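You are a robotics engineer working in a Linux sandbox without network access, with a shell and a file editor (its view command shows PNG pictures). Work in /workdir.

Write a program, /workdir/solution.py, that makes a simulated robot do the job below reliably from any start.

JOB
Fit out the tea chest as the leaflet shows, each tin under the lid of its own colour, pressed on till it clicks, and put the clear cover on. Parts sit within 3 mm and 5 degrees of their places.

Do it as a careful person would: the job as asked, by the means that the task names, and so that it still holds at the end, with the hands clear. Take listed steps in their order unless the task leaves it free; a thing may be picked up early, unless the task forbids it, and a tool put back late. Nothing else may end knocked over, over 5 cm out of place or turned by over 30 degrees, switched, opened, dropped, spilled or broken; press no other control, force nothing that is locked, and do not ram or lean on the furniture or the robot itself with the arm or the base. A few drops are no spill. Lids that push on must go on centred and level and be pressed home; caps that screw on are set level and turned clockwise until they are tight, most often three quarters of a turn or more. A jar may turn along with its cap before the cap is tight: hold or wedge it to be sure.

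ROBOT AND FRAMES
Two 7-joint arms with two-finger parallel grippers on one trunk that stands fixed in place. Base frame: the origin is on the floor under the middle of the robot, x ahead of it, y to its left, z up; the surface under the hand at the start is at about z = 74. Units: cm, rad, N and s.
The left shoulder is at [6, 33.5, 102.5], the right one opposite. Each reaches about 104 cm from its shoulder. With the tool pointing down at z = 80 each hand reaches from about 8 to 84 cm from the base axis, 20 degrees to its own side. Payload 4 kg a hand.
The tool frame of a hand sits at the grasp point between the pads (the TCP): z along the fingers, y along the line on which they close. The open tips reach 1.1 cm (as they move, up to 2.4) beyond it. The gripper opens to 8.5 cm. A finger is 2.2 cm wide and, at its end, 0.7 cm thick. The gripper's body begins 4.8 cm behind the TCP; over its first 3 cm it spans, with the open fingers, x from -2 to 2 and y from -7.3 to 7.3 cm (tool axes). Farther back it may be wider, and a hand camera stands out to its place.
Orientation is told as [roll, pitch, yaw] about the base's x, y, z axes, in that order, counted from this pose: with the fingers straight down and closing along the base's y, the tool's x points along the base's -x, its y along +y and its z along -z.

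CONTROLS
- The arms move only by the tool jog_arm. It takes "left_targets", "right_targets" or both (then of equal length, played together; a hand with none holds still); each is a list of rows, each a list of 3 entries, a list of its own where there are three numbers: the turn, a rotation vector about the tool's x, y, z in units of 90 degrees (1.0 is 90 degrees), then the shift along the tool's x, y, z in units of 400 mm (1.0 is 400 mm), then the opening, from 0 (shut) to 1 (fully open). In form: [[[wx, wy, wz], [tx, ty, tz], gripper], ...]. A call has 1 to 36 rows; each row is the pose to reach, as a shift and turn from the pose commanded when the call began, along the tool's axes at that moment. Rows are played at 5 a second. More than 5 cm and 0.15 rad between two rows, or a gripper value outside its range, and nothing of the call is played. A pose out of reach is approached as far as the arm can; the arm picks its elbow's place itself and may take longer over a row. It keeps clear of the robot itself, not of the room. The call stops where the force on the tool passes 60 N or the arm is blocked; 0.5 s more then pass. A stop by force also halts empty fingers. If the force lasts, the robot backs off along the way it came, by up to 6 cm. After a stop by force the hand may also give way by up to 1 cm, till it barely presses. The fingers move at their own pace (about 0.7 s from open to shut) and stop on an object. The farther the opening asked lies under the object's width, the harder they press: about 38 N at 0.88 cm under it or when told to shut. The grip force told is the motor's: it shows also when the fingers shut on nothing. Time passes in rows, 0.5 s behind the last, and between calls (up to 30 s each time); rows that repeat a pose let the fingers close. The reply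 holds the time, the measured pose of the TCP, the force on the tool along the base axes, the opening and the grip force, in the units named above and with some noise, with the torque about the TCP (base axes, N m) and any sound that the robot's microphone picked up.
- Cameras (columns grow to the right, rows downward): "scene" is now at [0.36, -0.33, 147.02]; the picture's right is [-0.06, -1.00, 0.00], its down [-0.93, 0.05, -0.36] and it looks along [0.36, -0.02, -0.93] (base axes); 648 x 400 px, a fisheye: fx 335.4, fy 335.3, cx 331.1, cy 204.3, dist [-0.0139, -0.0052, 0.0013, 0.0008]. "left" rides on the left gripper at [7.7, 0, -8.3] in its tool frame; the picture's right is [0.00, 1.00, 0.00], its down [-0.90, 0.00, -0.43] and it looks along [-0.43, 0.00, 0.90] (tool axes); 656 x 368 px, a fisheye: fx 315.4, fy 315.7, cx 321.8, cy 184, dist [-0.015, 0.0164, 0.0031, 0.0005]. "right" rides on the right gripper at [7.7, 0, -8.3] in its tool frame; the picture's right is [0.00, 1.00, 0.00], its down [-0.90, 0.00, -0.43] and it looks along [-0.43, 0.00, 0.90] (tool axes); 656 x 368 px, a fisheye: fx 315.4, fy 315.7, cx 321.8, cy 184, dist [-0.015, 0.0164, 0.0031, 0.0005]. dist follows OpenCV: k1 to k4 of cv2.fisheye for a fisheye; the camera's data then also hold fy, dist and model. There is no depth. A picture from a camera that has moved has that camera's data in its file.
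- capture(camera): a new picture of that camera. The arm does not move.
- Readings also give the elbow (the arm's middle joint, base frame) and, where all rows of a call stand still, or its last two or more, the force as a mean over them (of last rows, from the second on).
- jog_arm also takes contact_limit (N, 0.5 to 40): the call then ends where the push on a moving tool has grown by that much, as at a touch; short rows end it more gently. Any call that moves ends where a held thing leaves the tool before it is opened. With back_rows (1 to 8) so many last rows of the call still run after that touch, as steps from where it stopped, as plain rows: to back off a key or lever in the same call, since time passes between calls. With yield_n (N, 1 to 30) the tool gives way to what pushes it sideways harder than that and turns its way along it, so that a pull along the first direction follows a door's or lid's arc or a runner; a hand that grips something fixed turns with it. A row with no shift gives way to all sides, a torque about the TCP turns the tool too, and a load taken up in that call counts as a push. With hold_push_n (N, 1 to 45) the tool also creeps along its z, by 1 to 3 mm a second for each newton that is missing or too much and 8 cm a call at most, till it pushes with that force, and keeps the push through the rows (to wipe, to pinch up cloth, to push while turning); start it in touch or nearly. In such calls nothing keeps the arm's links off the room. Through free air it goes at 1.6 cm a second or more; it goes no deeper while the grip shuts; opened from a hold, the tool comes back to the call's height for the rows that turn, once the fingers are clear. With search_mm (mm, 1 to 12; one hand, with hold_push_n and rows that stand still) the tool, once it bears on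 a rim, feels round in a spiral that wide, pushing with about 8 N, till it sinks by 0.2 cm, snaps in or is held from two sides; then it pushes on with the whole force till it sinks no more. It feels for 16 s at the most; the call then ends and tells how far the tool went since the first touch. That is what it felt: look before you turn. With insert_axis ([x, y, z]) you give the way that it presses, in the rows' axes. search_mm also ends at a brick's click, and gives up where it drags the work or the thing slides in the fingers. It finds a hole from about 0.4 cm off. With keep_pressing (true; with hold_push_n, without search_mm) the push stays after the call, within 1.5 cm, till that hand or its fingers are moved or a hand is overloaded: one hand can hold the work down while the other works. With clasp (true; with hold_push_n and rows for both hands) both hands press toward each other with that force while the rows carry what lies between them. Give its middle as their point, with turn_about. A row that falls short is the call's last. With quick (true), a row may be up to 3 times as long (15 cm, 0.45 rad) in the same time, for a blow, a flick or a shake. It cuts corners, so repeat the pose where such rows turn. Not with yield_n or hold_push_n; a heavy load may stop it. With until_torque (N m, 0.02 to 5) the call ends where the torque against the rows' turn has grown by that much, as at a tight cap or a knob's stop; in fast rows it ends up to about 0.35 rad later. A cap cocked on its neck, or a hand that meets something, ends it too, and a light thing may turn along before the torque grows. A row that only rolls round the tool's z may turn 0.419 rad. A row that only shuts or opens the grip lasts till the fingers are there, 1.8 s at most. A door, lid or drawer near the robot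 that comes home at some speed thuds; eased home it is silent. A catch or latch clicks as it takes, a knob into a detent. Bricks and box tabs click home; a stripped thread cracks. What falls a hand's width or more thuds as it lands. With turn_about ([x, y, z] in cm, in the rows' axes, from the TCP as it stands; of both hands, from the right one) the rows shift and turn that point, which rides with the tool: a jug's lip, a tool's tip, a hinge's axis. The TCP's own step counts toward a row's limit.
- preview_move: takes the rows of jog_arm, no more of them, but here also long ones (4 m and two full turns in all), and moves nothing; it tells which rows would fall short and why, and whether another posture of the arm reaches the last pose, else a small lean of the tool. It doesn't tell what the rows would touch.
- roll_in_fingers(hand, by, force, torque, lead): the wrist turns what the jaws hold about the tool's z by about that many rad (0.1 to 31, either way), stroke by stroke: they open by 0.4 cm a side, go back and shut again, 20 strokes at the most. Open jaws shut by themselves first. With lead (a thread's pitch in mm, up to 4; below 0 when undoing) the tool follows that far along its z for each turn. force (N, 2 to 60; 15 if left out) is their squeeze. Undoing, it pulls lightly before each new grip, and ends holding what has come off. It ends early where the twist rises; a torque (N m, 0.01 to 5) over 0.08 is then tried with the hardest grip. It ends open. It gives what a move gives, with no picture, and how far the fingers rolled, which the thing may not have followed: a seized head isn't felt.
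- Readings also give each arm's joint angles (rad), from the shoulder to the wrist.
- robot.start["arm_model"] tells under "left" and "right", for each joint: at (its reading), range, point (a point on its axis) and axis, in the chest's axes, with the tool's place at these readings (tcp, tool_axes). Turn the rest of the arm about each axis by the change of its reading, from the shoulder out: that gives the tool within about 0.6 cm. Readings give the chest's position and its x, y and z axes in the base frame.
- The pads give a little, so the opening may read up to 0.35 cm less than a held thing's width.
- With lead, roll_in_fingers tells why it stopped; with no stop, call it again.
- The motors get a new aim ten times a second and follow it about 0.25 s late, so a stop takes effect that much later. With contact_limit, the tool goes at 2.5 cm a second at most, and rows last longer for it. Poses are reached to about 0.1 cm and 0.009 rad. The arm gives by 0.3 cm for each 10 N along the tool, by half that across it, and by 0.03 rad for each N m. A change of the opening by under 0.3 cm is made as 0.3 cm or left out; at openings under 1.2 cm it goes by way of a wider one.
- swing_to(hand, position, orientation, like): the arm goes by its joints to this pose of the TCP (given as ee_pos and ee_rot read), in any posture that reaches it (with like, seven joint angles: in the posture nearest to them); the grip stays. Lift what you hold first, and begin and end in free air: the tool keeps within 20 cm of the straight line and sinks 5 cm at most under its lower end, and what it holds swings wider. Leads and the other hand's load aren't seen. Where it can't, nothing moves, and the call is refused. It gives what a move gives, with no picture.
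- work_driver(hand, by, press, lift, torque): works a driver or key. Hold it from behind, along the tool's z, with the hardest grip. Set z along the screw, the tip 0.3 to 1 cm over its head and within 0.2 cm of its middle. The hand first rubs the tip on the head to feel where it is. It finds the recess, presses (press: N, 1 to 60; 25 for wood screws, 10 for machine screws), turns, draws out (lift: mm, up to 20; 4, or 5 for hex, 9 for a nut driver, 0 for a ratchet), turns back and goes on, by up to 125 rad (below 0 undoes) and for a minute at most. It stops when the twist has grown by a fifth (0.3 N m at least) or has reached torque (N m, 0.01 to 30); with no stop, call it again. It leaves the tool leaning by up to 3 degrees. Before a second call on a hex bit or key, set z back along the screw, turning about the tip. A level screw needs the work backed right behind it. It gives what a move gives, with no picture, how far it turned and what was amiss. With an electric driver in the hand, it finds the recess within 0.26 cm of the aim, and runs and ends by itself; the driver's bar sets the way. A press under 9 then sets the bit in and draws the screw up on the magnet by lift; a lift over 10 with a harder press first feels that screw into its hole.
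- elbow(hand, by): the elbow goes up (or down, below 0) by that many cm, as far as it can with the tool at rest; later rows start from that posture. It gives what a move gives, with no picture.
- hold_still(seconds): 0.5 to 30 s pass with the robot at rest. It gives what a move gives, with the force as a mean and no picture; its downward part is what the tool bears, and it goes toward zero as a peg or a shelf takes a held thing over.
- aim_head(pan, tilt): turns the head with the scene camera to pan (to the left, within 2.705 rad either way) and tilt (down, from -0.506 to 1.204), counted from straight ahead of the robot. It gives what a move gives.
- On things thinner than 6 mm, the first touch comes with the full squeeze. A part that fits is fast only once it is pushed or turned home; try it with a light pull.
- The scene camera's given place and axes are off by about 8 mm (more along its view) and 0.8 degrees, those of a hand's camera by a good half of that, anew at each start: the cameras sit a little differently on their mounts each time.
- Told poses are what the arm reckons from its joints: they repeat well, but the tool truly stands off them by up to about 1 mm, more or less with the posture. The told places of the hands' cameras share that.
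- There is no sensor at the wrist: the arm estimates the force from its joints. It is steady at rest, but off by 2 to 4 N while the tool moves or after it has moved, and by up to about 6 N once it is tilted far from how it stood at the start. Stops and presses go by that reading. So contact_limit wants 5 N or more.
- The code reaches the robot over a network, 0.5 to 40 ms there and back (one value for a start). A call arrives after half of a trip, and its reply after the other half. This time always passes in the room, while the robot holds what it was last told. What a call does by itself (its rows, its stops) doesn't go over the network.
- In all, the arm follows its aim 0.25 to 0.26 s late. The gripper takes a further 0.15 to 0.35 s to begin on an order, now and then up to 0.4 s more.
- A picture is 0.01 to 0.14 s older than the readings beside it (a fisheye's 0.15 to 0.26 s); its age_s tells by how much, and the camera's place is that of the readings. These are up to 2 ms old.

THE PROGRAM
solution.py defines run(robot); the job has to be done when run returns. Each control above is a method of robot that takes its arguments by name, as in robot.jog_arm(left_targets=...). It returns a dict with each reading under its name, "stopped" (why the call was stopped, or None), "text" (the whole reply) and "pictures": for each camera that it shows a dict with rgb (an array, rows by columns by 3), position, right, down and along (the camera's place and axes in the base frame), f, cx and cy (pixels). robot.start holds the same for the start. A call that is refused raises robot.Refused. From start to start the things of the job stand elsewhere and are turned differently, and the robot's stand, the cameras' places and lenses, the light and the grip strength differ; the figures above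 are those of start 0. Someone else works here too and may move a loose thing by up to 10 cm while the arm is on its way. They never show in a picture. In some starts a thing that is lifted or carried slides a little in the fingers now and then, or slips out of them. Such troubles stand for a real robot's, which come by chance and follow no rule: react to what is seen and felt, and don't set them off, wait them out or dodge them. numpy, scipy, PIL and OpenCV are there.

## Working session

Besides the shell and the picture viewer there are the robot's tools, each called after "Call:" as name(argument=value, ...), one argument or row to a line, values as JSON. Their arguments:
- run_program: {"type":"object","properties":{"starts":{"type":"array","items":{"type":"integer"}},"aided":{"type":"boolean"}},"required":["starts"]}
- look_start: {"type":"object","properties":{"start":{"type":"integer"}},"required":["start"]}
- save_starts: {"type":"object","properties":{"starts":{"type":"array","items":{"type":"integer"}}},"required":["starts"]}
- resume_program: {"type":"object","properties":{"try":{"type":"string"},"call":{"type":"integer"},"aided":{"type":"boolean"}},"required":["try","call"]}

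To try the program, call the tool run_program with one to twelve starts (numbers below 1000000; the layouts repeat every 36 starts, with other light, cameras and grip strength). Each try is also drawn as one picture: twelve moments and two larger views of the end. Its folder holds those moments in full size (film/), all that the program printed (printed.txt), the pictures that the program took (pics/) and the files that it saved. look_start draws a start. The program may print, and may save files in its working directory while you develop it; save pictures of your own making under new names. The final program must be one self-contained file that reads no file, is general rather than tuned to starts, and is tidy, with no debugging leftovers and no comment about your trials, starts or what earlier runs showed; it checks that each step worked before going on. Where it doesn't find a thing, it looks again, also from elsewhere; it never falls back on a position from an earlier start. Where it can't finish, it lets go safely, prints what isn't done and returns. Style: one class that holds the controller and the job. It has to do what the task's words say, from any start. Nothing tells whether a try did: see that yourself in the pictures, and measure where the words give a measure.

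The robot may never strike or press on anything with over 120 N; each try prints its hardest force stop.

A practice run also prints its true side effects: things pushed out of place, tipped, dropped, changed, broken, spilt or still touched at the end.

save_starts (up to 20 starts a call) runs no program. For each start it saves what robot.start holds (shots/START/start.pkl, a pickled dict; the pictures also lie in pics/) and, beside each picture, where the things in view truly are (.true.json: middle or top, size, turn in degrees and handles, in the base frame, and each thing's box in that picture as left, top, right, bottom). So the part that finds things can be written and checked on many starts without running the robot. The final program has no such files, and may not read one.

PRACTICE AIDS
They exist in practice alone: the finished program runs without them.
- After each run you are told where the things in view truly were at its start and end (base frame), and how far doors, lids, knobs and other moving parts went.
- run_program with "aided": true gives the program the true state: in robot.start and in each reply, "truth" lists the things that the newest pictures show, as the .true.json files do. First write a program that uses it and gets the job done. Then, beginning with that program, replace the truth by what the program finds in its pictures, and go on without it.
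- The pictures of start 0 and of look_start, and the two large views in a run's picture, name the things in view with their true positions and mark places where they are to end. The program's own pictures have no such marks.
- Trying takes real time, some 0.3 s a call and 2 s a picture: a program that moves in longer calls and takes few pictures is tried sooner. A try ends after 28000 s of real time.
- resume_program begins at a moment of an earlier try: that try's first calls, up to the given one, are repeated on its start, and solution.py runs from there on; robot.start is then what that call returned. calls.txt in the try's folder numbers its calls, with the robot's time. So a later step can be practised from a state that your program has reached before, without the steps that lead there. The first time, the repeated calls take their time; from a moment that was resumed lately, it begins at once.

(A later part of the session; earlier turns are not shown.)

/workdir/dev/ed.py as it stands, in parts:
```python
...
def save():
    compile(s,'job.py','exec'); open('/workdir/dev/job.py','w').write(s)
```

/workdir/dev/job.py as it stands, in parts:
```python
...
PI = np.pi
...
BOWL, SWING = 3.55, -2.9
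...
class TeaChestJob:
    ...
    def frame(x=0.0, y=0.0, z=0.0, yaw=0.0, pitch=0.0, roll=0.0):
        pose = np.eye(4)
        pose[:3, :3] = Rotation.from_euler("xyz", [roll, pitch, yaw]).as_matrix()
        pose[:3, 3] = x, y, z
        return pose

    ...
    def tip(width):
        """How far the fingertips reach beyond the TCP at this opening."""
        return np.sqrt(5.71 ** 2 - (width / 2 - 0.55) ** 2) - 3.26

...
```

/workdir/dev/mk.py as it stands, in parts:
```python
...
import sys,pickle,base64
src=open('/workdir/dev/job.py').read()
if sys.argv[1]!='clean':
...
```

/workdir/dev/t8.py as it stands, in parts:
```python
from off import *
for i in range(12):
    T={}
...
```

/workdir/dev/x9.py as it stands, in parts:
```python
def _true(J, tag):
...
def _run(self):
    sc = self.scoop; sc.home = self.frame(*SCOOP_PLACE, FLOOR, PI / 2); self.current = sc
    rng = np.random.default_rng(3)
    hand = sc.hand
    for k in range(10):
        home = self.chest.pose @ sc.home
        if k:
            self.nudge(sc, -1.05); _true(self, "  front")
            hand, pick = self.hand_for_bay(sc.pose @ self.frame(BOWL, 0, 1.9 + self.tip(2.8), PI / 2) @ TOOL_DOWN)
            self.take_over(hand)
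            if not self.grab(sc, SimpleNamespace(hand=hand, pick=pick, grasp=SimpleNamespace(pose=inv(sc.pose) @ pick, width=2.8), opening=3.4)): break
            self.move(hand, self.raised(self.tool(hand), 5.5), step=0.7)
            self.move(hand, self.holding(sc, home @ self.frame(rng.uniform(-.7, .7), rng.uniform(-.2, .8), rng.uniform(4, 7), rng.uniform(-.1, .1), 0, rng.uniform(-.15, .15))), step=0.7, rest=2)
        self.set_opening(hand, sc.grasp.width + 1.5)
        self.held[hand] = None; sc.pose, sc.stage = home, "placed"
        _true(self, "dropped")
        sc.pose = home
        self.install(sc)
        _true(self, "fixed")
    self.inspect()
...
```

```bash
cd /workdir; grep -v "fit scoop\|fit chest" runs/049_start71/log.txt | tail -40; cat runs/049_start71/printed.txt | tail; sed -n 1190,1275p dev/job.py; sed -n 1650,1850p dev/job.py
```

```text
    offset blue lid 0.13,+0.04 (-8.85 -3.12 4.85 | -45.0 -0.0 0.0)
    fit white lid 0.87 (60.18 -5.31 78.89 | -136.3 -0.0 0.0) shift (0.00 0.00 0.00 | 0.0 -0.0 0.0)
    fit white lid 0.81 (60.19 -5.30 78.90 | -136.3 -0.0 0.0) shift (0.00 0.00 0.00 | 0.0 -0.0 0.0)
    fit white lid 0.85 (60.18 -5.31 78.89 | -136.3 -0.0 0.0) shift (0.00 0.00 0.00 | 0.0 -0.0 0.0)
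    fit white lid 0.81 (60.19 -5.30 78.90 | -136.3 -0.0 0.0) shift (0.00 0.00 0.00 | 0.0 -0.0 0.0)
    fit white lid 0.85 (60.18 -5.31 78.89 | -136.3 -0.0 0.0) shift (0.00 0.00 0.00 | 0.0 -0.0 0.0)
    fit white lid 0.81 (60.19 -5.30 78.90 | -136.3 -0.0 0.0) shift (0.00 0.00 0.00 | 0.0 -0.0 0.0)
    fit white lid 0.88 (60.18 -5.31 78.89 | -136.3 -0.0 0.0) shift (0.00 0.00 0.00 | 0.0 -0.0 0.0)
    fit white lid 0.81 (60.19 -5.30 78.90 | -136.3 -0.0 0.0) shift (0.00 0.00 0.00 | 0.0 -0.0 0.0)
    fit white lid 0.85 (60.18 -5.31 78.89 | -136.3 -0.0 0.0) shift (0.00 0.00 0.00 | 0.0 -0.0 0.0)
    fit white lid 0.81 (60.19 -5.30 78.90 | -136.3 -0.0 0.0) shift (0.00 0.00 0.00 | 0.0 -0.0 0.0)
    offset white lid 0.10,+0.05 (-2.26 -3.20 4.85 | -45.0 -0.0 0.0)
    fit purple lid 0.73 (60.05 -11.76 78.90 | -136.3 -0.0 0.0) shift (0.00 0.00 0.00 | 0.0 -0.0 0.0)
    fit purple lid 0.79 (60.04 -11.76 78.90 | -136.3 -0.0 0.0) shift (0.00 0.00 0.00 | 0.0 -0.0 0.0)
    fit purple lid 0.70 (60.05 -11.76 78.89 | -136.3 -0.0 0.0) shift (0.00 0.00 0.00 | 0.0 -0.0 0.0)
    fit purple lid 0.79 (60.04 -11.76 78.90 | -136.3 -0.0 0.0) shift (0.00 0.00 0.00 | 0.0 -0.0 0.0)
    fit purple lid 0.67 (60.05 -11.76 78.90 | -136.3 -0.0 0.0) shift (0.00 0.00 0.00 | 0.0 -0.0 0.0)
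    fit purple lid 0.79 (60.04 -11.76 78.90 | -136.3 -0.0 0.0) shift (0.00 0.00 0.00 | 0.0 -0.0 0.0)
    fit purple lid 0.68 (60.06 -11.77 78.90 | -136.3 -0.0 0.0) shift (0.00 0.00 0.00 | 0.0 -0.0 0.0)
    fit purple lid 0.79 (60.04 -11.76 78.90 | -136.3 -0.0 0.0) shift (0.00 0.00 0.00 | 0.0 -0.0 0.0)
    fit purple lid 0.73 (60.05 -11.76 78.90 | -136.3 -0.0 0.0) shift (0.00 0.00 0.00 | 0.0 -0.0 0.0)
    fit purple lid 0.79 (60.04 -11.76 78.90 | -136.3 -0.0 0.0) shift (0.00 0.00 0.00 | 0.0 -0.0 0.0)
    offset purple lid 0.07,+0.05 (4.19 -3.20 4.85 | -45.0 -0.0 0.0)
    offset scoop 1.02,-0.01 (10.18 -0.96 0.75 | 90.0 -0.0 0.0)
=== scoop (call 426)
  [427] t802 look_at>travel 8  R [ 67.63 -17.35  85.59] [-0.002, 0.293, 1.222] F[-1.0, 1.3, -0.2] w8.51 g0.2
  [428] look right (look_at)
  [429] t804 look_at>travel 6  R [ 58.29 -13.97  85.62] [0.002, 0.304, 1.22] F[-2.6, 1.0, 1.3] w8.51 g0.1
  [430] look right (look_at)
    offset scoop 1.03,+0.01 (10.21 -0.97 0.75 | 89.8 -0.0 0.0)
  [431] t810 nudge>travel 12  R [ 65.59 -17.82  82.24] [-0.002, -0.349, 1.546] F[0.9, 2.9, 0.6] w0.0 g33.5
  [432] t812 nudge>move 8 {'contact_limit': 8} R [ 65.73 -17.96  79.28] [0.0, -0.349, 1.546] F[-1.4, 1.6, 2.1] w0.0 g33.1
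  [433] t814 nudge>move 10 {'contact_limit': 8} R [ 67.18 -17.8   79.26] [-0.002, -0.349, 1.546] F[-1.3, -0.7, 1.9] w0.0 g33.3
  [434] t816 nudge>move 8  R [ 67.14 -17.83  83.28] [-0.002, -0.348, 1.546] F[-0.6, 1.8, 0.9] w0.0 g33.6
  [435] t819 look_at>travel 9  R [ 68.3  -15.72  86.53] [0.003, 0.297, 1.55] F[-2.0, 0.6, 1.4] w8.51 g0.0
  [436] look right (look_at)
  [437] t820 look_at>travel 6  R [ 58.19 -15.54  86.56] [0.003, 0.295, 1.55] F[-0.2, 2.2, 0.3] w8.51 g0.1
  [438] look right (look_at)
    offset scoop 0.13,-0.05 (10.26 0.01 0.75 | 91.7 -0.0 0.0)
calls 438 cpu 22 robot time 820.4
TRUE dropped -0.02 -1.16 +0.4  z 75.8 tilt 0 chest [63.3, -7.6, 76.1] call 391
TRUE fixed +0.15 +0.04 +0.4  z 75.8 tilt 0 chest [63.3, -7.6, 76.1] call 406
TRUE   front +0.08 -0.96 -0.6  z 75.8 tilt 0 chest [63.3, -7.6, 76.1] call 412
calls 438 cpu 22 robot time 820.4
                             + 0.01 * norm(self.to_wrist(hand, pick)) + min(costs + 0.15 * np.abs(twists - twist)))
                    options.append(SimpleNamespace(cost=total, hand=hand, pick=pick, grasp=grasp, opening=opening))
        return min(options, key=lambda option: option.cost)

    # ---------------------------------------------------------------- picking up

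    def holds(self, hand):
        """Whether the fingers still have their part; one that is gone is taken to lie below them."""
        part = self.held[hand]
        if part and abs(self.state[hand + "_width"] - part.grasp.width + 0.03) > 0.38:
            x, y = (self.tool(hand) @ part.grip)[:2, 3]
            part.pose, part.stage, self.held[hand] = self.frame(x, y, TABLE), "astray", None
            home = self.chest.pose @ part.home
            if norm(home[:2, 3] - (x, y)) < {"scoop": 5, "short": 1, "long": 1}.get(part.kind, 0):
                part.pose, part.stage = home, "placed"
            self.move(hand, self.within_reach(hand, self.raised(self.tool(hand), 4)))
        return self.held[hand] is not None

    def lookout(self, hand, part, pick, higher):
        """A pose over this one from which the camera sees a divider from above, other parts from the side."""
        if part.kind in HALF_LENGTH:
            return self.viewpoint(hand, self.apply(part.pose, 3.4 * UP), self.yaw(pick), 21 + higher)
        away = self.frame(yaw=self.yaw(pick))[:3, 0]
        offset = (pick[:3, :3] @ CAMERA_PLACE) @ away
        pose = self.frame(*away * min(0, -7 - offset)) @ self.raised(pick, 6.5 + higher)
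        return self.off_leaflet(self.within_reach(hand, pose), self.bulk(hand))

    def approach(self, part):
        """Bring a hand over the part and measure it; gives the plan to take it, or None."""
        plan = self.plan(part)
        for attempt in range(5):
            hand, expected = plan.hand, part.pose
            self.take_over(hand)
            self.opening[hand] = 8.5
            self.travel(hand, self.lookout(hand, part, plan.pick, 1.5 * attempt))
            view = self.look(hand)
            found = self.locate(view, part)
            if found:
                self.locate_neighbours(view, part)
            elif part.racked:
                self.find_anywhere(hand, self.rack)
            elif part.kind in HALF_LENGTH or not self.find(hand, part):
                break
            plan = self.plan(part)
            if found and plan.hand == hand and norm((part.pose - expected)[:3, 3]) < 3.5:
                return plan
        part.stage, part.racked = "astray", False
        return None

    def grab(self, part, plan, start=None):
        """Come to a part from `start`, or from above, and shut the fingers; gives whether it is held."""
        hand, grasp = plan.hand, plan.grasp
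        self.opening[hand] = plan.opening
        if start is None:
            top = part.pose[2, 3] + max(solid[6] for solid in SOLIDS[part.kind])
            start = self.raised(plan.pick, top + 1.2 - self.apply(plan.pick, self.bulk(hand))[:, 2].min())
        part.missed.append(plan.pick)
        if not self.travel(hand, start, rest=2):
            return False
        self.move(hand, plan.pick, step=0.5, contact_limit=10)
        if norm((self.tool(hand) - plan.pick)[:3, 3]) < 0.35:
            self.set_opening(hand, max(0, grasp.width - 1.0))
            width = self.state[hand + "_width"]
            if abs(width - grasp.width) < 0.4:
                part.grip = inv(grasp.pose)
                part.grip[[0, 2], 3] = (inv(self.tool(hand)) @ part.pose)[[0, 2], 3]
                part.grasp, part.hand, part.pose = grasp, hand, None
                part.racked, part.doubt, part.missed = False, None, []
                self.held[hand] = part
                return True
            self.set_opening(hand, max(plan.opening, width + 0.6))
        self.move(hand, start)
        return False

    def pick(self, part, plan, start=None):
        """Take the part and lift it; gives whether it came along. If not, it is sought where it was."""
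        before = part.pose, part.stage
        if self.grab(part, plan, start):
            self.move(plan.hand, self.within_reach(plan.hand, self.raised(self.tool(plan.hand), 2.0)), step=0.7)
        if not self.holds(plan.hand):
            part.pose, part.stage = before
        return self.held[plan.hand] is not None

    def release(self, hand, pose):
        """Let go of the part at this pose, and draw the fingers up and away."""
        part, self.held[hand] = self.held[hand], None
        self.release(hand, self.chest.pose @ part.home if part is self.scoop else target)
        part.fast = part.kind == "lid" and (self.press(hand, part) or self.press(hand, part))
        part.stage = "placed" if part.fast or part.kind != "lid" else "astray"

    # ---------------------------------------------------------------- checking

    def offset(self, views, part):
        """Measure a part in the chest: how far it is off its place, level and upward; None if it is not seen."""
        pose, share = max((self.fit_level(views, part, part.pose @ self.frame(*stray), (6, 4, 3, 2), rise=0.3)
                           for stray in STRAYS.get(part.kind, [()])), key=lambda fit: fit[1])
        if share < SEEN + 0.08 * (part is self.scoop):
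            return None
        x, y, z, yaw, _, _ = self.figures(inv(self.chest.pose @ part.home) @ pose)
        part.pose = self.raised(pose, -z)
        if part.fast:
            self.tins[part.colour].pose = self.raised(part.pose, -LID_SEAT)
        return max(np.hypot(x, y), 0 if part.kind in ROUND else 3.4 * abs(np.sin(yaw))), z

    def find_caught(self, views, divider):
        """Measure a divider that is over its place but has caught on an edge; gives whether it is so."""
        home, half = self.chest.pose @ divider.home, HALF_LENGTH[divider.kind]
        guesses = [home @ self.frame(z=z + half * abs(pitch), pitch=pitch)
                   for z in (0, 1.7) for pitch in (0, 0.1, -0.1, 0.26, -0.26)]
        pose, share, _ = max((self.fit(views, divider, guess, (0.5, 0.2, 0.3, 0.02, 0.03, 0), (6, 4, 3, 2))
                              for guess in guesses), key=lambda fit: fit[1])
        if share > 0.6:
            divider.pose = pose
        return share > 0.6

    def adjust(self, part):
        """Set a part right where it stands in the chest: the long divider, a tin, or a lid with its tin."""
        hand, home = part.hand, self.chest.pose @ part.home
        part.pose = self.frame(*self.figures(part.pose)[:4])
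        target = self.frame(*home[:3, 3], self.figures(part.pose if part.kind in ROUND else home)[3])
        plan = SimpleNamespace(hand=hand, pick=part.pose @ part.grasp.pose, grasp=part.grasp,
                               opening=part.grasp.width + 1.0)
        if self.grab(part, plan):
            if part.kind == "long":
                self.work_home(part, target)
            else:
                self.move(hand, self.raised(self.tool(hand), 0.6))
                self.lower(part, target, 0)
            self.release(hand, target)

    def hand_for_bay(self, pose):
        """Make ready the hand that best takes this pose in the bay, either way round; gives the hand and its pose."""
        hand, pose = min(((hand, pose @ self.frame(yaw=turn)) for hand in SIDE for turn in (0, PI)),
                         key=lambda option: (self.reach_cost(*option, 4) + 0.15 * abs(self.twist(*option) - PI)
                                             + 0.5 * (option[0] != self.scoop.hand)))
        self.take_over(hand)
        self.scoop.hand = hand
        return hand, pose

    def nudge(self, scoop, ahead):
        """Push the scoop's bowl to this far ahead of its place, with an edge of the shut fingertips dipped into it."""
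        home = self.chest.pose @ scoop.home
        start, end = self.apply(inv(home) @ scoop.pose, (BOWL, 0, 1.85)), np.array([BOWL + ahead, 0, 1.85])
        end += BOWL_PLAY * (end - start) / norm(end - start)
        start[1] = min(start[1], 0.5)
        hand, dip = self.hand_for_bay(self.touching(home @ self.frame(roll=0.35) @ self.frame(yaw=PI / 2) @ TOOL_DOWN,
                                                    self.apply(home, start - (0, 0.2, 0))))
        self.opening[hand] = 0
        if self.travel(hand, self.raised(dip, 3)) and self.move(hand, dip, step=0.4, contact_limit=8):
            self.move(hand, self.frame(*home[:3, :3] @ (end - start)) @ dip, step=0.15, contact_limit=8)
        self.move(hand, self.raised(self.tool(hand), 4), step=0.5)

    def straighten(self, scoop, ahead):
        """Pinch the rim of the scoop's bowl, and set the scoop straight, this far ahead of its place."""
        goal = self.chest.pose @ scoop.home @ self.frame(ahead)
        off_wall = max(0, self.figures(inv(scoop.pose) @ goal)[3] - 0.12)
        hand, pick = self.hand_for_bay(scoop.pose @ self.frame(BOWL, 0, 1.9 + self.tip(2.8), PI / 2 + off_wall)
                                       @ TOOL_DOWN)
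        grasp = SimpleNamespace(pose=inv(scoop.pose) @ pick, width=2.8)
        if self.grab(scoop, SimpleNamespace(hand=hand, pick=pick, grasp=grasp, opening=3.4)):
            self.move(hand, self.holding(scoop, goal, 0.05), step=0.1, rest=2, contact_limit=10)
            self.release(hand, goal)

    def coax(self, scoop):
        """Get the scoop nearer to its place in the bay, where the fingers have no room beside its handle.

        Pushed at its bowl, it swings about a point of the handle. If that point is too far aside,
        the scoop has to go to the front first, which leaves room for a finger behind the bowl.
        """
        home = self.chest.pose @ scoop.home
        ahead, aside, _ = self.apply(inv(home) @ scoop.pose, (SWING, 0, 0)) - (SWING, 0, 0)
        if abs(aside) < 0.28:
            self.nudge(scoop, 0)
        elif ahead > -0.7:
            self.nudge(scoop, -1.05)
        else:
            self.straighten(scoop, -0.8)
        scoop.pose = home

    def check(self, part):
        """See from two sides that a part sits in its place, and set it right if it is only shifted or caught."""
        self.take_over(part.hand)
        movable = part.kind in ROUND or part is self.scoop
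        doubt, caught, seated, last = "unseen", False, False, 7 if part is self.scoop else 4
        for attempt in range(last + 1):
            views = [self.look_at(part.hand, part, 19 + attempt % 5, aside) for aside in (-5, 5)]
            if not self.measure_chest(views):
                self.find_anywhere(part.hand, self.chest)
                continue
            offset = self.offset(views, part)
            seated = offset and (offset[1] < SEATED or part.fast)
            if seated and offset[0] < (0.17 if movable and attempt < last - 1 else 0.3):
                part.stage = "done"
                return
            doubt = "wrong" if offset else doubt
            caught = part.kind in HALF_LENGTH and attempt > 0 and self.find_caught(views, part)
            if caught and part.kind == "short":
                part.stage = "ready"
                return
            if attempt < last and (caught or seated and movable):
                (self.coax if part is self.scoop else self.adjust)(part)
        if caught or seated and part is self.scoop:
            raise RuntimeError(f"the {part.name} is stuck")
        if not part.fast:
            part.stage, part.doubt = "astray", doubt

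    def inspect(self):
        """See that nothing in the chest was pushed off its place by what came after it."""
        views = self.survey(self.scoop.hand, self.apply(self.chest.pose, 4 * UP), 23, 6)
        chest_seen = self.measure_chest(views)
        for part in (*self.lids.values(), self.scoop):
            offset = self.offset(views, part) if chest_seen else None
            part.stage = "done" if offset and offset[0] < 0.22 and offset[1] < SEATED else "placed"
        for part in (*self.lids.values(), self.scoop):
            self.install(part)

    # ---------------------------------------------------------------- the job

    def bring(self, part):
        """Take an upright part to its place; if it does not get there, set it down on the table."""
        if part is self.cover:
            self.inspect()
        plan = self.approach(part)
        if plan and self.pick(part, plan):
            if part.grasp.direct:
                self.place(plan.hand, part)
            if self.holds(plan.hand):
                self.put_down(plan.hand)
        elif len(part.missed) % 3 == 2 and not part.racked:
            part.stage = "astray"

    def stand_down(self):
        """Set down whatever is held and take both hands out of the way."""
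        for hand in sorted(SIDE, key=lambda hand: self.held[hand] is not None):
            try:
                if self.holds(hand):
                    self.put_down(hand)
                self.park(hand)
            except self.robot.Refused as trouble:
                print(f"The {hand} arm stays where it is:", trouble)

    def install(self, part):
        """Get a part into its place, going on from wherever it ends up if it slips or jams."""
        for _ in range(20):
            try:
                if part.stage == "astray":
                    self.recover(part)
                elif part.stage == "ready":
                    self.bring(part)
                if part.stage == "placed":
                    self.check(part)
            except self.robot.Refused:
                self.stand_down()
            if part.stage in ("placed", "done"):
                return
            if any(self.held.values()):
                break
        raise RuntimeError(f"the {part.name} could not be put in its place")

    def take_stock(self):
        missing = self.overview([self.leaflet, self.chest, self.rack, *self.parts[4:]])
        if missing:
            raise RuntimeError("not found: " + ", ".join(t.name for t in missing))
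        for hand in ("right", "left"):
            self.calibrate(hand)
        self.find("left", self.leaflet)

    def run(self):
        try:
            self.take_stock()
            for part in self.parts:
                self.install(part)
        except Exception as trouble:
            print("Stopped:", trouble)
        self.stand_down()
        left = [part.name for part in self.parts if part.stage != "done"]
        print("Not done: " + ", ".join(left) if left else "The tea chest is fitted out.")


def run(robot):
    TeaChestJob(robot).run()
```

```bash
cd /workdir; grep -v "    fit " runs/049_start71/log.txt | grep -n "\[4[01][0-9]\]\|\[42[0-6]\]\|MISS\|TRUE" ; ls runs/049_start71/pics | tail -20; sed -n 1,116p dev/job.py
```

```text
4:TRUE dropped -0.02 -1.16 +0.4  z 75.8 tilt 0 chest [63.3, -7.6, 76.1] call 391
15:  [400] t744 nudge>move 8  R [ 67.26 -18.03  83.2 ] [0.005, -0.349, 1.546] F[-0.2, 2.0, -0.8] w0.0 g33.8
16:  [401] t747 look_at>travel 9  R [ 68.15 -15.85  86.55] [-0.001, 0.293, 1.548] F[-1.3, 1.7, 1.1] w8.51 g0.2
17:  [402] look right (look_at)
18:  [403] t748 look_at>travel 6  R [ 58.29 -15.57  86.63] [-0.002, 0.302, 1.547] F[0.2, 0.0, 0.4] w8.51 g0.1
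19:  [404] look right (look_at)
21:  [405] t754 look_at>travel 7  R [63.4  -6.26 93.71] [-0.002, 0.302, 1.548] F[-2.4, 0.6, 2.0] w8.51 g0.1
22:  [406] look right (look_at)
23:TRUE fixed +0.15 +0.04 +0.4  z 75.8 tilt 0 chest [63.3, -7.6, 76.1] call 406
24:  [407] t756 nudge>travel 10  R [ 66.56 -18.01  82.28] [0.003, -0.345, 1.545] F[-1.5, 0.6, 0.6] w0.0 g32.4
25:  [408] t759 nudge>move 8 {'contact_limit': 8} R [ 66.69 -17.99  79.22] [0.005, -0.354, 1.545] F[0.4, 2.1, 0.8] w0.0 g32.5
26:  [409] t761 nudge>move 11 {'contact_limit': 8} R [ 65.16 -17.75  79.27] [-0.007, -0.356, 1.548] F[0.7, 2.4, 1.0] w0.0 g32.5
27:  [410] t764 nudge>move 8  R [ 65.16 -17.76  83.28] [-0.007, -0.354, 1.548] F[-2.5, 0.0, -0.8] w0.0 g32.7
28:  [411] t766 look_at>travel 9  R [63.4  -6.32 93.76] [-0.002, 0.302, 1.55] F[0.6, 1.1, 0.4] w8.51 g0.0
29:  [412] look right (look_at)
30:TRUE   front +0.08 -0.96 -0.6  z 75.8 tilt 0 chest [63.3, -7.6, 76.1] call 412
31:  [413] t771 grab>travel 23  R [ 65.46 -17.06  85.04] [0.005, -0.025, -1.857] F[0.3, 2.6, 0.9] w3.4 g0.1
32:  [414] t773 grab>travel 6  R [ 65.58 -17.91  80.48] [0.0, -0.002, -1.609] F[-1.0, 2.4, -0.2] w3.4 g0.1
33:  [415] t774 grab>move 3 {'contact_limit': 10} R [ 65.62 -17.89  79.  ] [-0.001, -0.002, -1.609] F[0.2, 0.9, 1.1] w3.4 g0.1
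34:  [416] t775 grab>set_opening 2  R [ 65.66 -17.83  79.32] [0.0, -0.002, -1.6] F[0.0, 2.3, 5.6] w1.82 g0.2
35:  [417] t777 grab>set_opening 2  R [ 65.64 -17.85  79.32] [-0.001, -0.002, -1.6] F[0.2, 2.2, 1.1] w3.4 g0.0
36:  [418] t778 grab>move 1  R [ 65.66 -17.96  80.21] [-0.002, 0.007, -1.609] F[-0.6, 4.2, 1.6] w3.4 g0.1
37:   MISSED scoop call 418
39:  [419] t781 survey>travel 14  R [ 58.99 -12.25  90.55] [-0.002, 0.0, -0.413] F[-1.2, 0.7, 0.8] w8.51 g0.1
40:  [420] look right (survey)
41:  [421] t784 survey>travel 15  R [69.7  -8.04 90.52] [-0.002, 0.001, -1.96] F[-1.7, 1.3, 1.1] w8.51 g0.0
42:  [422] look right (survey)
43:  [423] t788 survey>travel 15  R [67.41 -2.7  90.5 ] [0.003, 0.006, 2.766] F[-2.4, 1.7, 0.1] w8.51 g0.1
44:  [424] look right (survey)
45:  [425] t792 survey>travel 15  R [57.06 -7.64 90.58] [0.003, 0.002, 1.222] F[0.1, -0.5, 1.8] w8.51 g0.0
46:  [426] look right (survey)
455_right.json
455_right.png
462_right.json
462_right.png
470_right.json
470_right.png
472_right.json
472_right.png
474_right.json
474_right.png
476_right.json
476_right.png
479_right.json
479_right.png
481_right.json
481_right.png
487_right.json
487_right.png
489_right.json
489_right.png
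"""Fit out the tea chest as its leaflet shows: dividers, tins, lids, scoop, cover.

Lengths are in cm, angles in rad. A pose is a 4x4 matrix. A part's frame has its origin in the
middle of its underside, z up. The chest's x points to the scoop's bay and its y to the back row.
"""
import itertools
import re
from types import SimpleNamespace

import cv2
import numpy as np
from scipy.ndimage import gaussian_filter1d, map_coordinates
from scipy.spatial.transform import Rotation

PI = np.pi
UP = np.array([0.0, 0.0, 1.0])
CIRCLE = np.arange(24) * PI / 12
inv = np.linalg.inv
norm = np.linalg.norm

# The robot.
SIDE = {"left": 1, "right": -1}
TOOL_DOWN = np.diag([-1.0, 1.0, -1.0, 1.0])
SHOULDER = np.array([6.0, 33.3, 102.5])
UPPER_ARM, FOREARM, WRIST_LENGTH = 42.1, 31.4, 30.95
REACH_MIN, REACH_MAX, STEEPEST = 25.5, 72.3, 1.42
CAMERA_PLACE, CAMERA_TILT = (7.7, 0.0, -8.25), 0.445
TABLE = 74.0
TABLE_HALF, TABLE_FROM_LEAFLET = np.array([40, 60]), (3, -20, 0)
CLEAR, FAR = TABLE + 8.0, 200.0
ELBOW_UP = [0.0, 0.3, 0.0, 1.5, 0.0, 1.4, 0.0]

# The kit, as the leaflet shows it.
FLOOR, LEDGE, RIM = 0.75, 2.72, 4.2
BASE_HALF, LIP_HALF, INSIDE_HALF = (13.65, 8.05), (12.75, 7.13), (11.84, 6.24)
SLOTS = (-5.6, 0.9, 7.4)
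LONG_PLACE, SCOOP_PLACE = -1.85, (10.15, 0.06)
CELLS = {"red": (-8.85, 3.25), "green": (-2.35, 3.25), "yellow": (4.15, 3.25),
         "blue": (-8.85, -3.25), "white": (-2.35, -3.25), "purple": (4.15, -3.25)}
HALF_LENGTH = {"short": 6.55, "long": 10.3}
RACK_ROWS, RACK_FLOOR = (-4.5, -1.5, 1.5, 4.5), 1.8
LID_SEAT = 4.1
# Along the scoop: the middle of its bowl, and the point about which it swings when pushed there.
BOWL, SWING = 3.55, -2.9
SCOOP_TILT, BOWL_PLAY = 0.29, np.array([0.5, 0.63, 0])

# Solids of a thing: middle x, y, half length, half width, corner radius, bottom, top.
SOLIDS = {
    "short": [(0, 0, 6.55, 0.25, 0, 0, 3.4)],
    "long": [(0, 0, 10.3, 0.25, 0, 0, 3.4)],
    "tin": [(0, 0, 0, 0, 2.6, 0, 4.1), (0, 0, 0, 0, 2.45, 4.1, 5.2)],
    "lid": [(0, 0, 0, 0, 2.75, 0, 1.3)],
    "scoop": [(-1.4, 0, 3.6, 0.6, 0, 0, 1.6), (BOWL, 0, 0, 0, 1.35, 0, 2.2)],
    "cover": [(0, 0, 3.0, 0.7, 0, 4.5, 6.0), (0, 0, 13.45, 7.85, 0, 0, 4.5)],
    "rack": [(0, 0, 5.8, 6.2, 0, 0, RACK_FLOOR)] + [
        (x, y, 0.8, 1.15 if abs(y) < 4 else 0.45, 0, RACK_FLOOR, 2.8)
        for x in (-4.9, 4.9) for y in (-5.3, -3, 0, 3, 5.3)],
    "leaflet": [(0, 8.5 + d / 2, 21, 8.5 - d / 2, 0, 0, 1.75 * (d + 1)) for d in range(15)],
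    "chest": [(0, 0, *BASE_HALF, 0, 0, FLOOR)] + [
        wall for (a, b), top in ((BASE_HALF, LEDGE), (LIP_HALF, RIM)) for s in (-1, 1) for wall in (
            (s * (a + INSIDE_HALF[0]) / 2, 0, (a - INSIDE_HALF[0]) / 2, b, 0, 0, top),
            (0, s * (b + INSIDE_HALF[1]) / 2, a, (b - INSIDE_HALF[1]) / 2, 0, 0, top))],
}
HAND_BODY = [(0, 0, 2, 7.3, 0, -7.8, -4.8), (0, 0, 0, 0, 4.5, -24, -7.8), (8.25, 0, 2.25, 5, 0, -12, -6)]
ROUND = ("tin", "lid")
# Narrow gaps that tell which way round a thing is: a point in each, and the direction across it.
GAPS = {
    "chest": [(x, y, RIM, 1, 0, 0) for x in SLOTS for y in (-6.4, 6.4)] + [(-12.0, 0, RIM, 0, 1, 0)],
    "short": [(0, 0, z, 1, 0, 0) for z in (2.3, 2.7, 3.1)],
    "long": [(x - LONG_PLACE, 0, z, 1, 0, 0) for x in SLOTS for z in (0.3, 0.7, 1.1)],
}
# Where the fingertips take a part: x, z, the tool's yaw, and how much that way is to be avoided.
GRASPS = {**{kind: [(0, 1.9, 0, 0), (0, 1.9, PI, 0)] for kind in HALF_LENGTH},
          "tin": [(0, 4.2, 0, 0)], "lid": [(0, 0.25, 0, 0)], "scoop": [(-3.8, 0.7, PI, 0), (-3.8, 0.7, 0, 3)],
          "cover": [(0, 4.7, k * PI / 2, 1.5 * (k % 2)) for k in range(4)]}
# Width between the pads when held, the extra opening on the way in, and how deep a part goes in.
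WIDTH = {"short": 0.5, "long": 0.5, "tin": 4.9, "lid": 5.5, "scoop": 1.2, "cover": 1.4}
GAP = {"short": 1.4, "long": 1.4, "tin": 2.0, "lid": 1.6, "scoop": 1.8, "cover": 2.0}
DEPTH = {"short": 3.45, "long": 3.45, "tin": 3.45, "lid": 1.1, "scoop": 3.45, "cover": 3.5}
# The heights above its place at which a divider enters slots, and above which a part counts as jammed.
ENTRIES = {"short": (3.45,), "long": (3.45, 1.7)}
JAMMED = {"short": 1.1, "long": 2.0, "tin": 0.7, "lid": 0.7, "scoop": 0.3, "cover": 1.0}
# Where to seek a part in the chest that is not at its place, and the share of edges that a thing must show.
STRAYS = {"scoop": [(x, (bowl + end) / 2, 0, (bowl - end) / (2 * BOWL))
                    for bowl in (0, 0.5, 1) for end in (0, -0.6, 0.6, 1.2) for x in (0, -0.5, 0.5, -1, 1)],
          **{kind: [(0, 0), (0.3, 0), (-0.3, 0), (0, 0.3), (0, -0.3)] for kind in ROUND}}
SEEN = 0.42
# The share of a fallen part that the pictures must show for it to be plainly there, or to be worth a try.
PLAIN, FAINT = 0.3, 0.15
# How the pose of a fallen part is varied to find its edges: about these points, by these yaws, pitches and rolls.
TRIALS = {**{kind: ([(0, 0, 0), (0, 0, 3.4)], [0], [0], np.linspace(-1.5, 1.5, 11)) for kind in HALF_LENGTH},
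          "lid": ([(0, 0, 0.65)], [0], (0, -0.2, 0.2), (0, -0.2, 0.2)),
          "cover": ([(x, 0, 5.25) for x in (-3, 3)], (0, -0.25, 0.25), (0, -0.3, 0.3, -0.6, 0.6), (0, -0.3, 0.3))}
# How high over its place a part may be measured and still count as seated.
SEATED = 0.4
# The cost above which a pinch is not worth trying at first.
HOPELESS = 16

# Colours in log units from the table's: red less green, blue less green, darkest, brightest.
COLOURS = [
    ("table", 0, 0, -0.7, 0.3), ("table", 0.09, 0.05, -0.1, 0.3),
    ("red", 1.3, 0.05, -1.0, 0), ("green", -0.42, -0.42, -1.0, 0),
    ("yellow", 0.4, -1.05, -0.5, 0.45), ("blue", -0.35, 0.62, -0.9, 0),
    ("purple", 0.56, 0.75, -0.8, 0.1), ("white", 0.25, 0.06, 0, 0.9),
    ("wood", 0.62, -0.32, -1.2, 0.1), ("wood", 0.78, -0.6, -1.7, -0.6),
    ("pale", 0.4, -0.22, -0.15, 0.7), ("tea", 0.43, 0.01, -0.85, -0.5),
    ("tea", 0.13, -0.31, -0.55, -0.25), ("brass", 0.2, -0.75, -1.1, -0.5),
    ("brass", 0.7, -1.35, -1.4, -0.3), ("dark", 0.13, 0.09, -2.5, -0.9),
]
# Kinds of edge, told by what falls from its inner to its outer side.
REDNESS, BRIGHTNESS, DARKNESS, HUE, ANY = range(5)


class TeaChestJob:
    """Sees, plans and moves; holds all that is known of the things on the table."""
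```

```bash
cd /workdir; python3 - <<'E'
import sys
sys.path.insert(0,'/workdir/dev'); import ed; from ed import *
rep("self.frame(BOWL, 0, 1.9 + self.tip(2.8), PI / 2 + off_wall)","self.frame(BOWL, 0, 1.72 + self.tip(2.8), PI / 2 + off_wall)")
save()
s=open('/workdir/dev/x9.py').read()
s=s.replace("1.9 + self.tip","1.72 + self.tip").replace("opening=3.4)): break","opening=3.4)):\n                print('x9 pinch missed'); _true(self, 'missed'); continue").replace("range(10)","range(12)")
open('/workdir/dev/x9.py','w').write(s)
E
sed -n 170,198p dev/job.py; python3 dev/mk.py dbg resume=041_start71:388 extra=/workdir/dev/x9.py; cat dev/mk.py
```

```text
        return self.frame(z=by) @ pose

    @staticmethod
    def tip(width):
        """How far the fingertips reach beyond the TCP at this opening."""
        return np.sqrt(5.71 ** 2 - (width / 2 - 0.55) ** 2) - 3.26

    def hand_solids(self, width):
        """The fingers and their links, in the tool's frame."""
        tip, half = self.tip(width), width / 2
        return [solid for s in (-1, 1) for solid in (
            (0, s * (half + 0.35), 1.25, 0.45, 0, tip - 4, tip + 0.1),
            (0, s * (half + 1.0), 0.9, 0.45, 0, tip - 4, tip - 0.9),
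            (0, s * (half + 2.2), 2.1, 2.3, 0, -8, tip - 3.3))]

    def hand_points(self, width):
        """Outer points of the hand and its camera, in the tool's frame."""
        tip, half = self.tip(width), width / 2
        fingers = [(x, s * (half + y), tip - back) for x in np.linspace(-1.1, 1.1, 5) for s in (-1, 1)
                   for back, thick in ((0, 0.7), (0.6, 0.9), (1.2, 1.3), (2.1, 1.7), (3, 2.2))
                   for y in (0, thick)]
        rows = [(0, 2, half + 3.3, tip - 4.2), (0, 2, 7.3, -4.8), (0, 2, 7.3, -7.8),
                *((0, 4.5, 4.5, z) for z in (-9, -12.5, -16, -20)),
                *((8.25, 2.25, 5, z) for z in (-6, -9, -12))]
        body = [(x + i * a, j * b, z) for x, a, b, z in rows for i in (-1, 0, 1) for j in (-1, 0, 1)
                if j or z < -4.5]
        return np.array(fingers + body)

    @staticmethod
ok 2071
#!/usr/bin/env python3
# mk.py clean | dbg [only=a,b] [resume=RUN:CALL]
import sys,pickle,base64
src=open('/workdir/dev/job.py').read()
if sys.argv[1]!='clean':
    hook=open('/workdir/dev/hook.py').read()
    for a in sys.argv[2:]:
        k,v=a.split('=')
        if k=='only': hook=hook.replace('ONLY = None',f'ONLY = {v.split(",")!r}')
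        if k=='resume':
            run,n=v.split(':')
            L=[b for b in pickle.load(open(f'/workdir/runs/{run}/log.pkl','rb')) if (d:=pickle.loads(b))['tag'] and d['n']==int(n)]
            hook=hook.replace('RESUME = None',f'RESUME = {base64.b64encode(L[0]).decode()!r}')
        if k=='extra': hook+=open(v).read()
    src+=hook
open('/workdir/solution.py','w').write(src)
compile(src,'solution.py','exec'); print('ok',len(src.split('\n')))
```

Call:
resume_program(
  try="041_start71",
  call=388,
  aided=true,
)

```text
start 71: the program ran to its end; ended at 1669 s after 480 calls; force stops 0; side effects: none; picture: runs/050_start71/film.png
truly, at the start (base frame, cm): tea chest middle [63.3, -7.6, 76.1], turned -91.0 degrees; short divider middle [70.5, 25.3, 77.5], turned -92.0 degrees; short divider middle [73.5, 25.2, 77.5], turned -92.0 degrees; short divider middle [76.5, 25.1, 77.5], turned -92.0 degrees; long divider middle [79.5, 24.9, 77.5], turned -92.0 degrees; red tea tin middle [61.7, 20.7, 76.6], turned 55.0 degrees; green tea tin middle [44.4, 5.1, 76.6], turned 58.0 degrees; yellow tea tin middle [94.5, 29.0, 76.6], turned 150.0 degrees; blue tea tin middle [50.7, 23.6, 76.6], turned 124.0 degrees; white tea tin middle [49.0, 39.1, 76.6], turned -9.0 degrees; purple tea tin middle [57.4, 46.6, 76.6], turned -150.0 degrees; tea scoop middle [76.8, 2.4, 75.1], turned 161.0 degrees; clear chest cover middle [77.9, -37.4, 77.0], turned -91.0 degrees; red tin lid middle [55.6, -44.6, 74.6], turned 83.0 degrees; green tin lid middle [64.5, -39.6, 74.6], turned -148.0 degrees; yellow tin lid middle [39.4, -37.9, 74.6], turned -72.0 degrees
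truly, at the end (base frame, cm): tea chest middle [63.3, -7.6, 76.1], turned -91.0 degrees; short divider middle [63.5, -2.0, 76.4], turned 179.0 degrees; short divider middle [63.3, -8.5, 76.4], turned 179.0 degrees; short divider middle [63.2, -15.0, 76.4], turned 179.0 degrees; long divider middle [63.4, -5.8, 76.4], turned -91.0 degrees; red tea tin middle [66.8, 1.2, 77.3], turned 51.0 degrees; green tea tin middle [66.6, -5.3, 77.3], turned 43.0 degrees; yellow tea tin middle [66.6, -11.8, 77.3], turned 36.0 degrees; blue tea tin middle [60.4, 1.3, 77.3], turned 99.0 degrees; white tea tin middle [60.2, -5.3, 77.3], turned -51.0 degrees; purple tea tin middle [60.0, -11.8, 77.3], turned 158.0 degrees; tea scoop middle [63.0, -17.8, 75.8], turned -92.0 degrees; clear chest cover middle [77.9, -37.4, 77.0], turned -91.0 degrees; red tin lid middle [66.8, 1.2, 79.6], turned 127.0 degrees; green tin lid middle [66.7, -5.3, 79.7], turned -124.0 degrees; yellow tin lid middle [66.6, -11.8, 79.6], turned -51.0 degrees
t [63.3, -7.6, 76.1] call 810
TRUE   front -0.02 -0.96 -2.6  z 75.8 tilt 0 chest [63.3, -7.6, 76.1] call 816
TRUE dropped -0.06 +0.64 -5.6  z 75.8 tilt 0 chest [63.3, -7.6, 76.1] call 825
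TRUE fixed +0.05 -0.06 -0.7  z 75.8 tilt 0 chest [63.3, -7.6, 76.1] call 860
calls 868 cpu 131 robot time 1669.0
```

```bash
cd /workdir; grep -E "TRUE|MISS|x9|Stopped|STOP" runs/050_start71/log.txt; grep -E "nudge>travel|grab>set_op" runs/050_start71/log.txt | wc -l
```

```text
TRUE dropped -0.02 -1.16 +0.4  z 75.8 tilt 0 chest [63.3, -7.6, 76.1] call 391
TRUE fixed +0.05 +0.04 +0.4  z 75.8 tilt 0 chest [63.3, -7.6, 76.1] call 406
TRUE   front +0.08 -1.06 -0.6  z 75.8 tilt 0 chest [63.3, -7.6, 76.1] call 412
TRUE dropped -0.15 +0.04 +4.4  z 75.8 tilt 0 chest [63.3, -7.6, 76.1] call 421
TRUE fixed +0.15 +0.05 +1.4  z 75.8 tilt 0 chest [63.3, -7.6, 76.1] call 436
TRUE   front +0.18 -1.05 +0.4  z 75.8 tilt 0 chest [63.3, -7.6, 76.1] call 442
TRUE dropped -0.26 +0.44 +5.4  z 75.8 tilt 0 chest [63.3, -7.6, 76.1] call 451
TRUE fixed +0.15 +0.04 +1.3  z 75.8 tilt 0 chest [63.3, -7.6, 76.1] call 466
TRUE   front +0.18 -1.06 +0.3  z 75.8 tilt 0 chest [63.3, -7.6, 76.1] call 472
TRUE dropped -0.26 +0.63 -1.7  z 75.8 tilt 0 chest [63.3, -7.6, 76.1] call 481
TRUE fixed +0.15 +0.04 +1.3  z 75.8 tilt 0 chest [63.3, -7.6, 76.1] call 516
TRUE   front +0.18 -1.06 +0.3  z 75.8 tilt 0 chest [63.3, -7.6, 76.1] call 522
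TRUE dropped -0.08 +1.24 +2.3  z 75.8 tilt 0 chest [63.3, -7.6, 76.1] call 531
TRUE fixed +0.15 +0.14 +0.3  z 75.8 tilt 0 chest [63.3, -7.6, 76.1] call 546
TRUE   front +0.08 -1.06 -0.7  z 75.8 tilt 0 chest [63.3, -7.6, 76.1] call 552
TRUE dropped -0.13 -0.66 -1.7  z 75.8 tilt 0 chest [63.3, -7.6, 76.1] call 561
TRUE fixed -0.05 +0.04 -0.6  z 75.8 tilt 0 chest [63.3, -7.6, 76.1] call 576
TRUE   front -0.02 -0.96 -1.6  z 75.8 tilt 0 chest [63.3, -7.6, 76.1] call 582
TRUE dropped -0.17 +0.84 -7.6  z 75.8 tilt 0 chest [63.3, -7.6, 76.1] call 591
TRUE fixed +0.05 -0.06 -0.7  z 75.8 tilt 0 chest [63.3, -7.6, 76.1] call 626
TRUE   front -0.02 -0.96 -0.7  z 75.8 tilt 0 chest [63.3, -7.6, 76.1] call 632
TRUE dropped +0.14 +0.54 +8.3  z 75.8 tilt 0 chest [63.3, -7.6, 76.1] call 641
TRUE fixed +0.15 -0.07 +1.3  z 75.8 tilt 0 chest [63.3, -7.6, 76.1] call 676
TRUE   front +0.17 -0.97 +0.3  z 75.8 tilt 0 chest [63.3, -7.6, 76.1] call 682
TRUE dropped -0.17 +0.83 +5.3  z 75.8 tilt 0 chest [63.3, -7.6, 76.1] call 691
TRUE fixed +0.05 -0.07 +0.3  z 75.8 tilt 0 chest [63.3, -7.6, 76.1] call 734
TRUE   front +0.07 -0.97 +0.3  z 75.8 tilt 0 chest [63.3, -7.6, 76.1] call 740
TRUE dropped -0.38 +1.22 +4.3  z 75.8 tilt 0 chest [63.3, -7.6, 76.1] call 749
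TRUE fixed +0.25 +0.16 -0.6  z 75.8 tilt 0 chest [63.3, -7.6, 76.1] call 764
TRUE   front +0.18 -0.94 -0.6  z 75.8 tilt 0 chest [63.3, -7.6, 76.1] call 770
TRUE dropped -0.57 +0.94 +4.4  z 75.8 tilt 0 chest [63.3, -7.6, 76.1] call 779
TRUE fixed -0.05 -0.06 -2.6  z 75.8 tilt 0 chest [63.3, -7.6, 76.1] call 810
TRUE   front -0.02 -0.96 -2.6  z 75.8 tilt 0 chest [63.3, -7.6, 76.1] call 816
TRUE dropped -0.06 +0.64 -5.6  z 75.8 tilt 0 chest [63.3, -7.6, 76.1] call 825
TRUE fixed +0.05 -0.06 -0.7  z 75.8 tilt 0 chest [63.3, -7.6, 76.1] call 860
63
```

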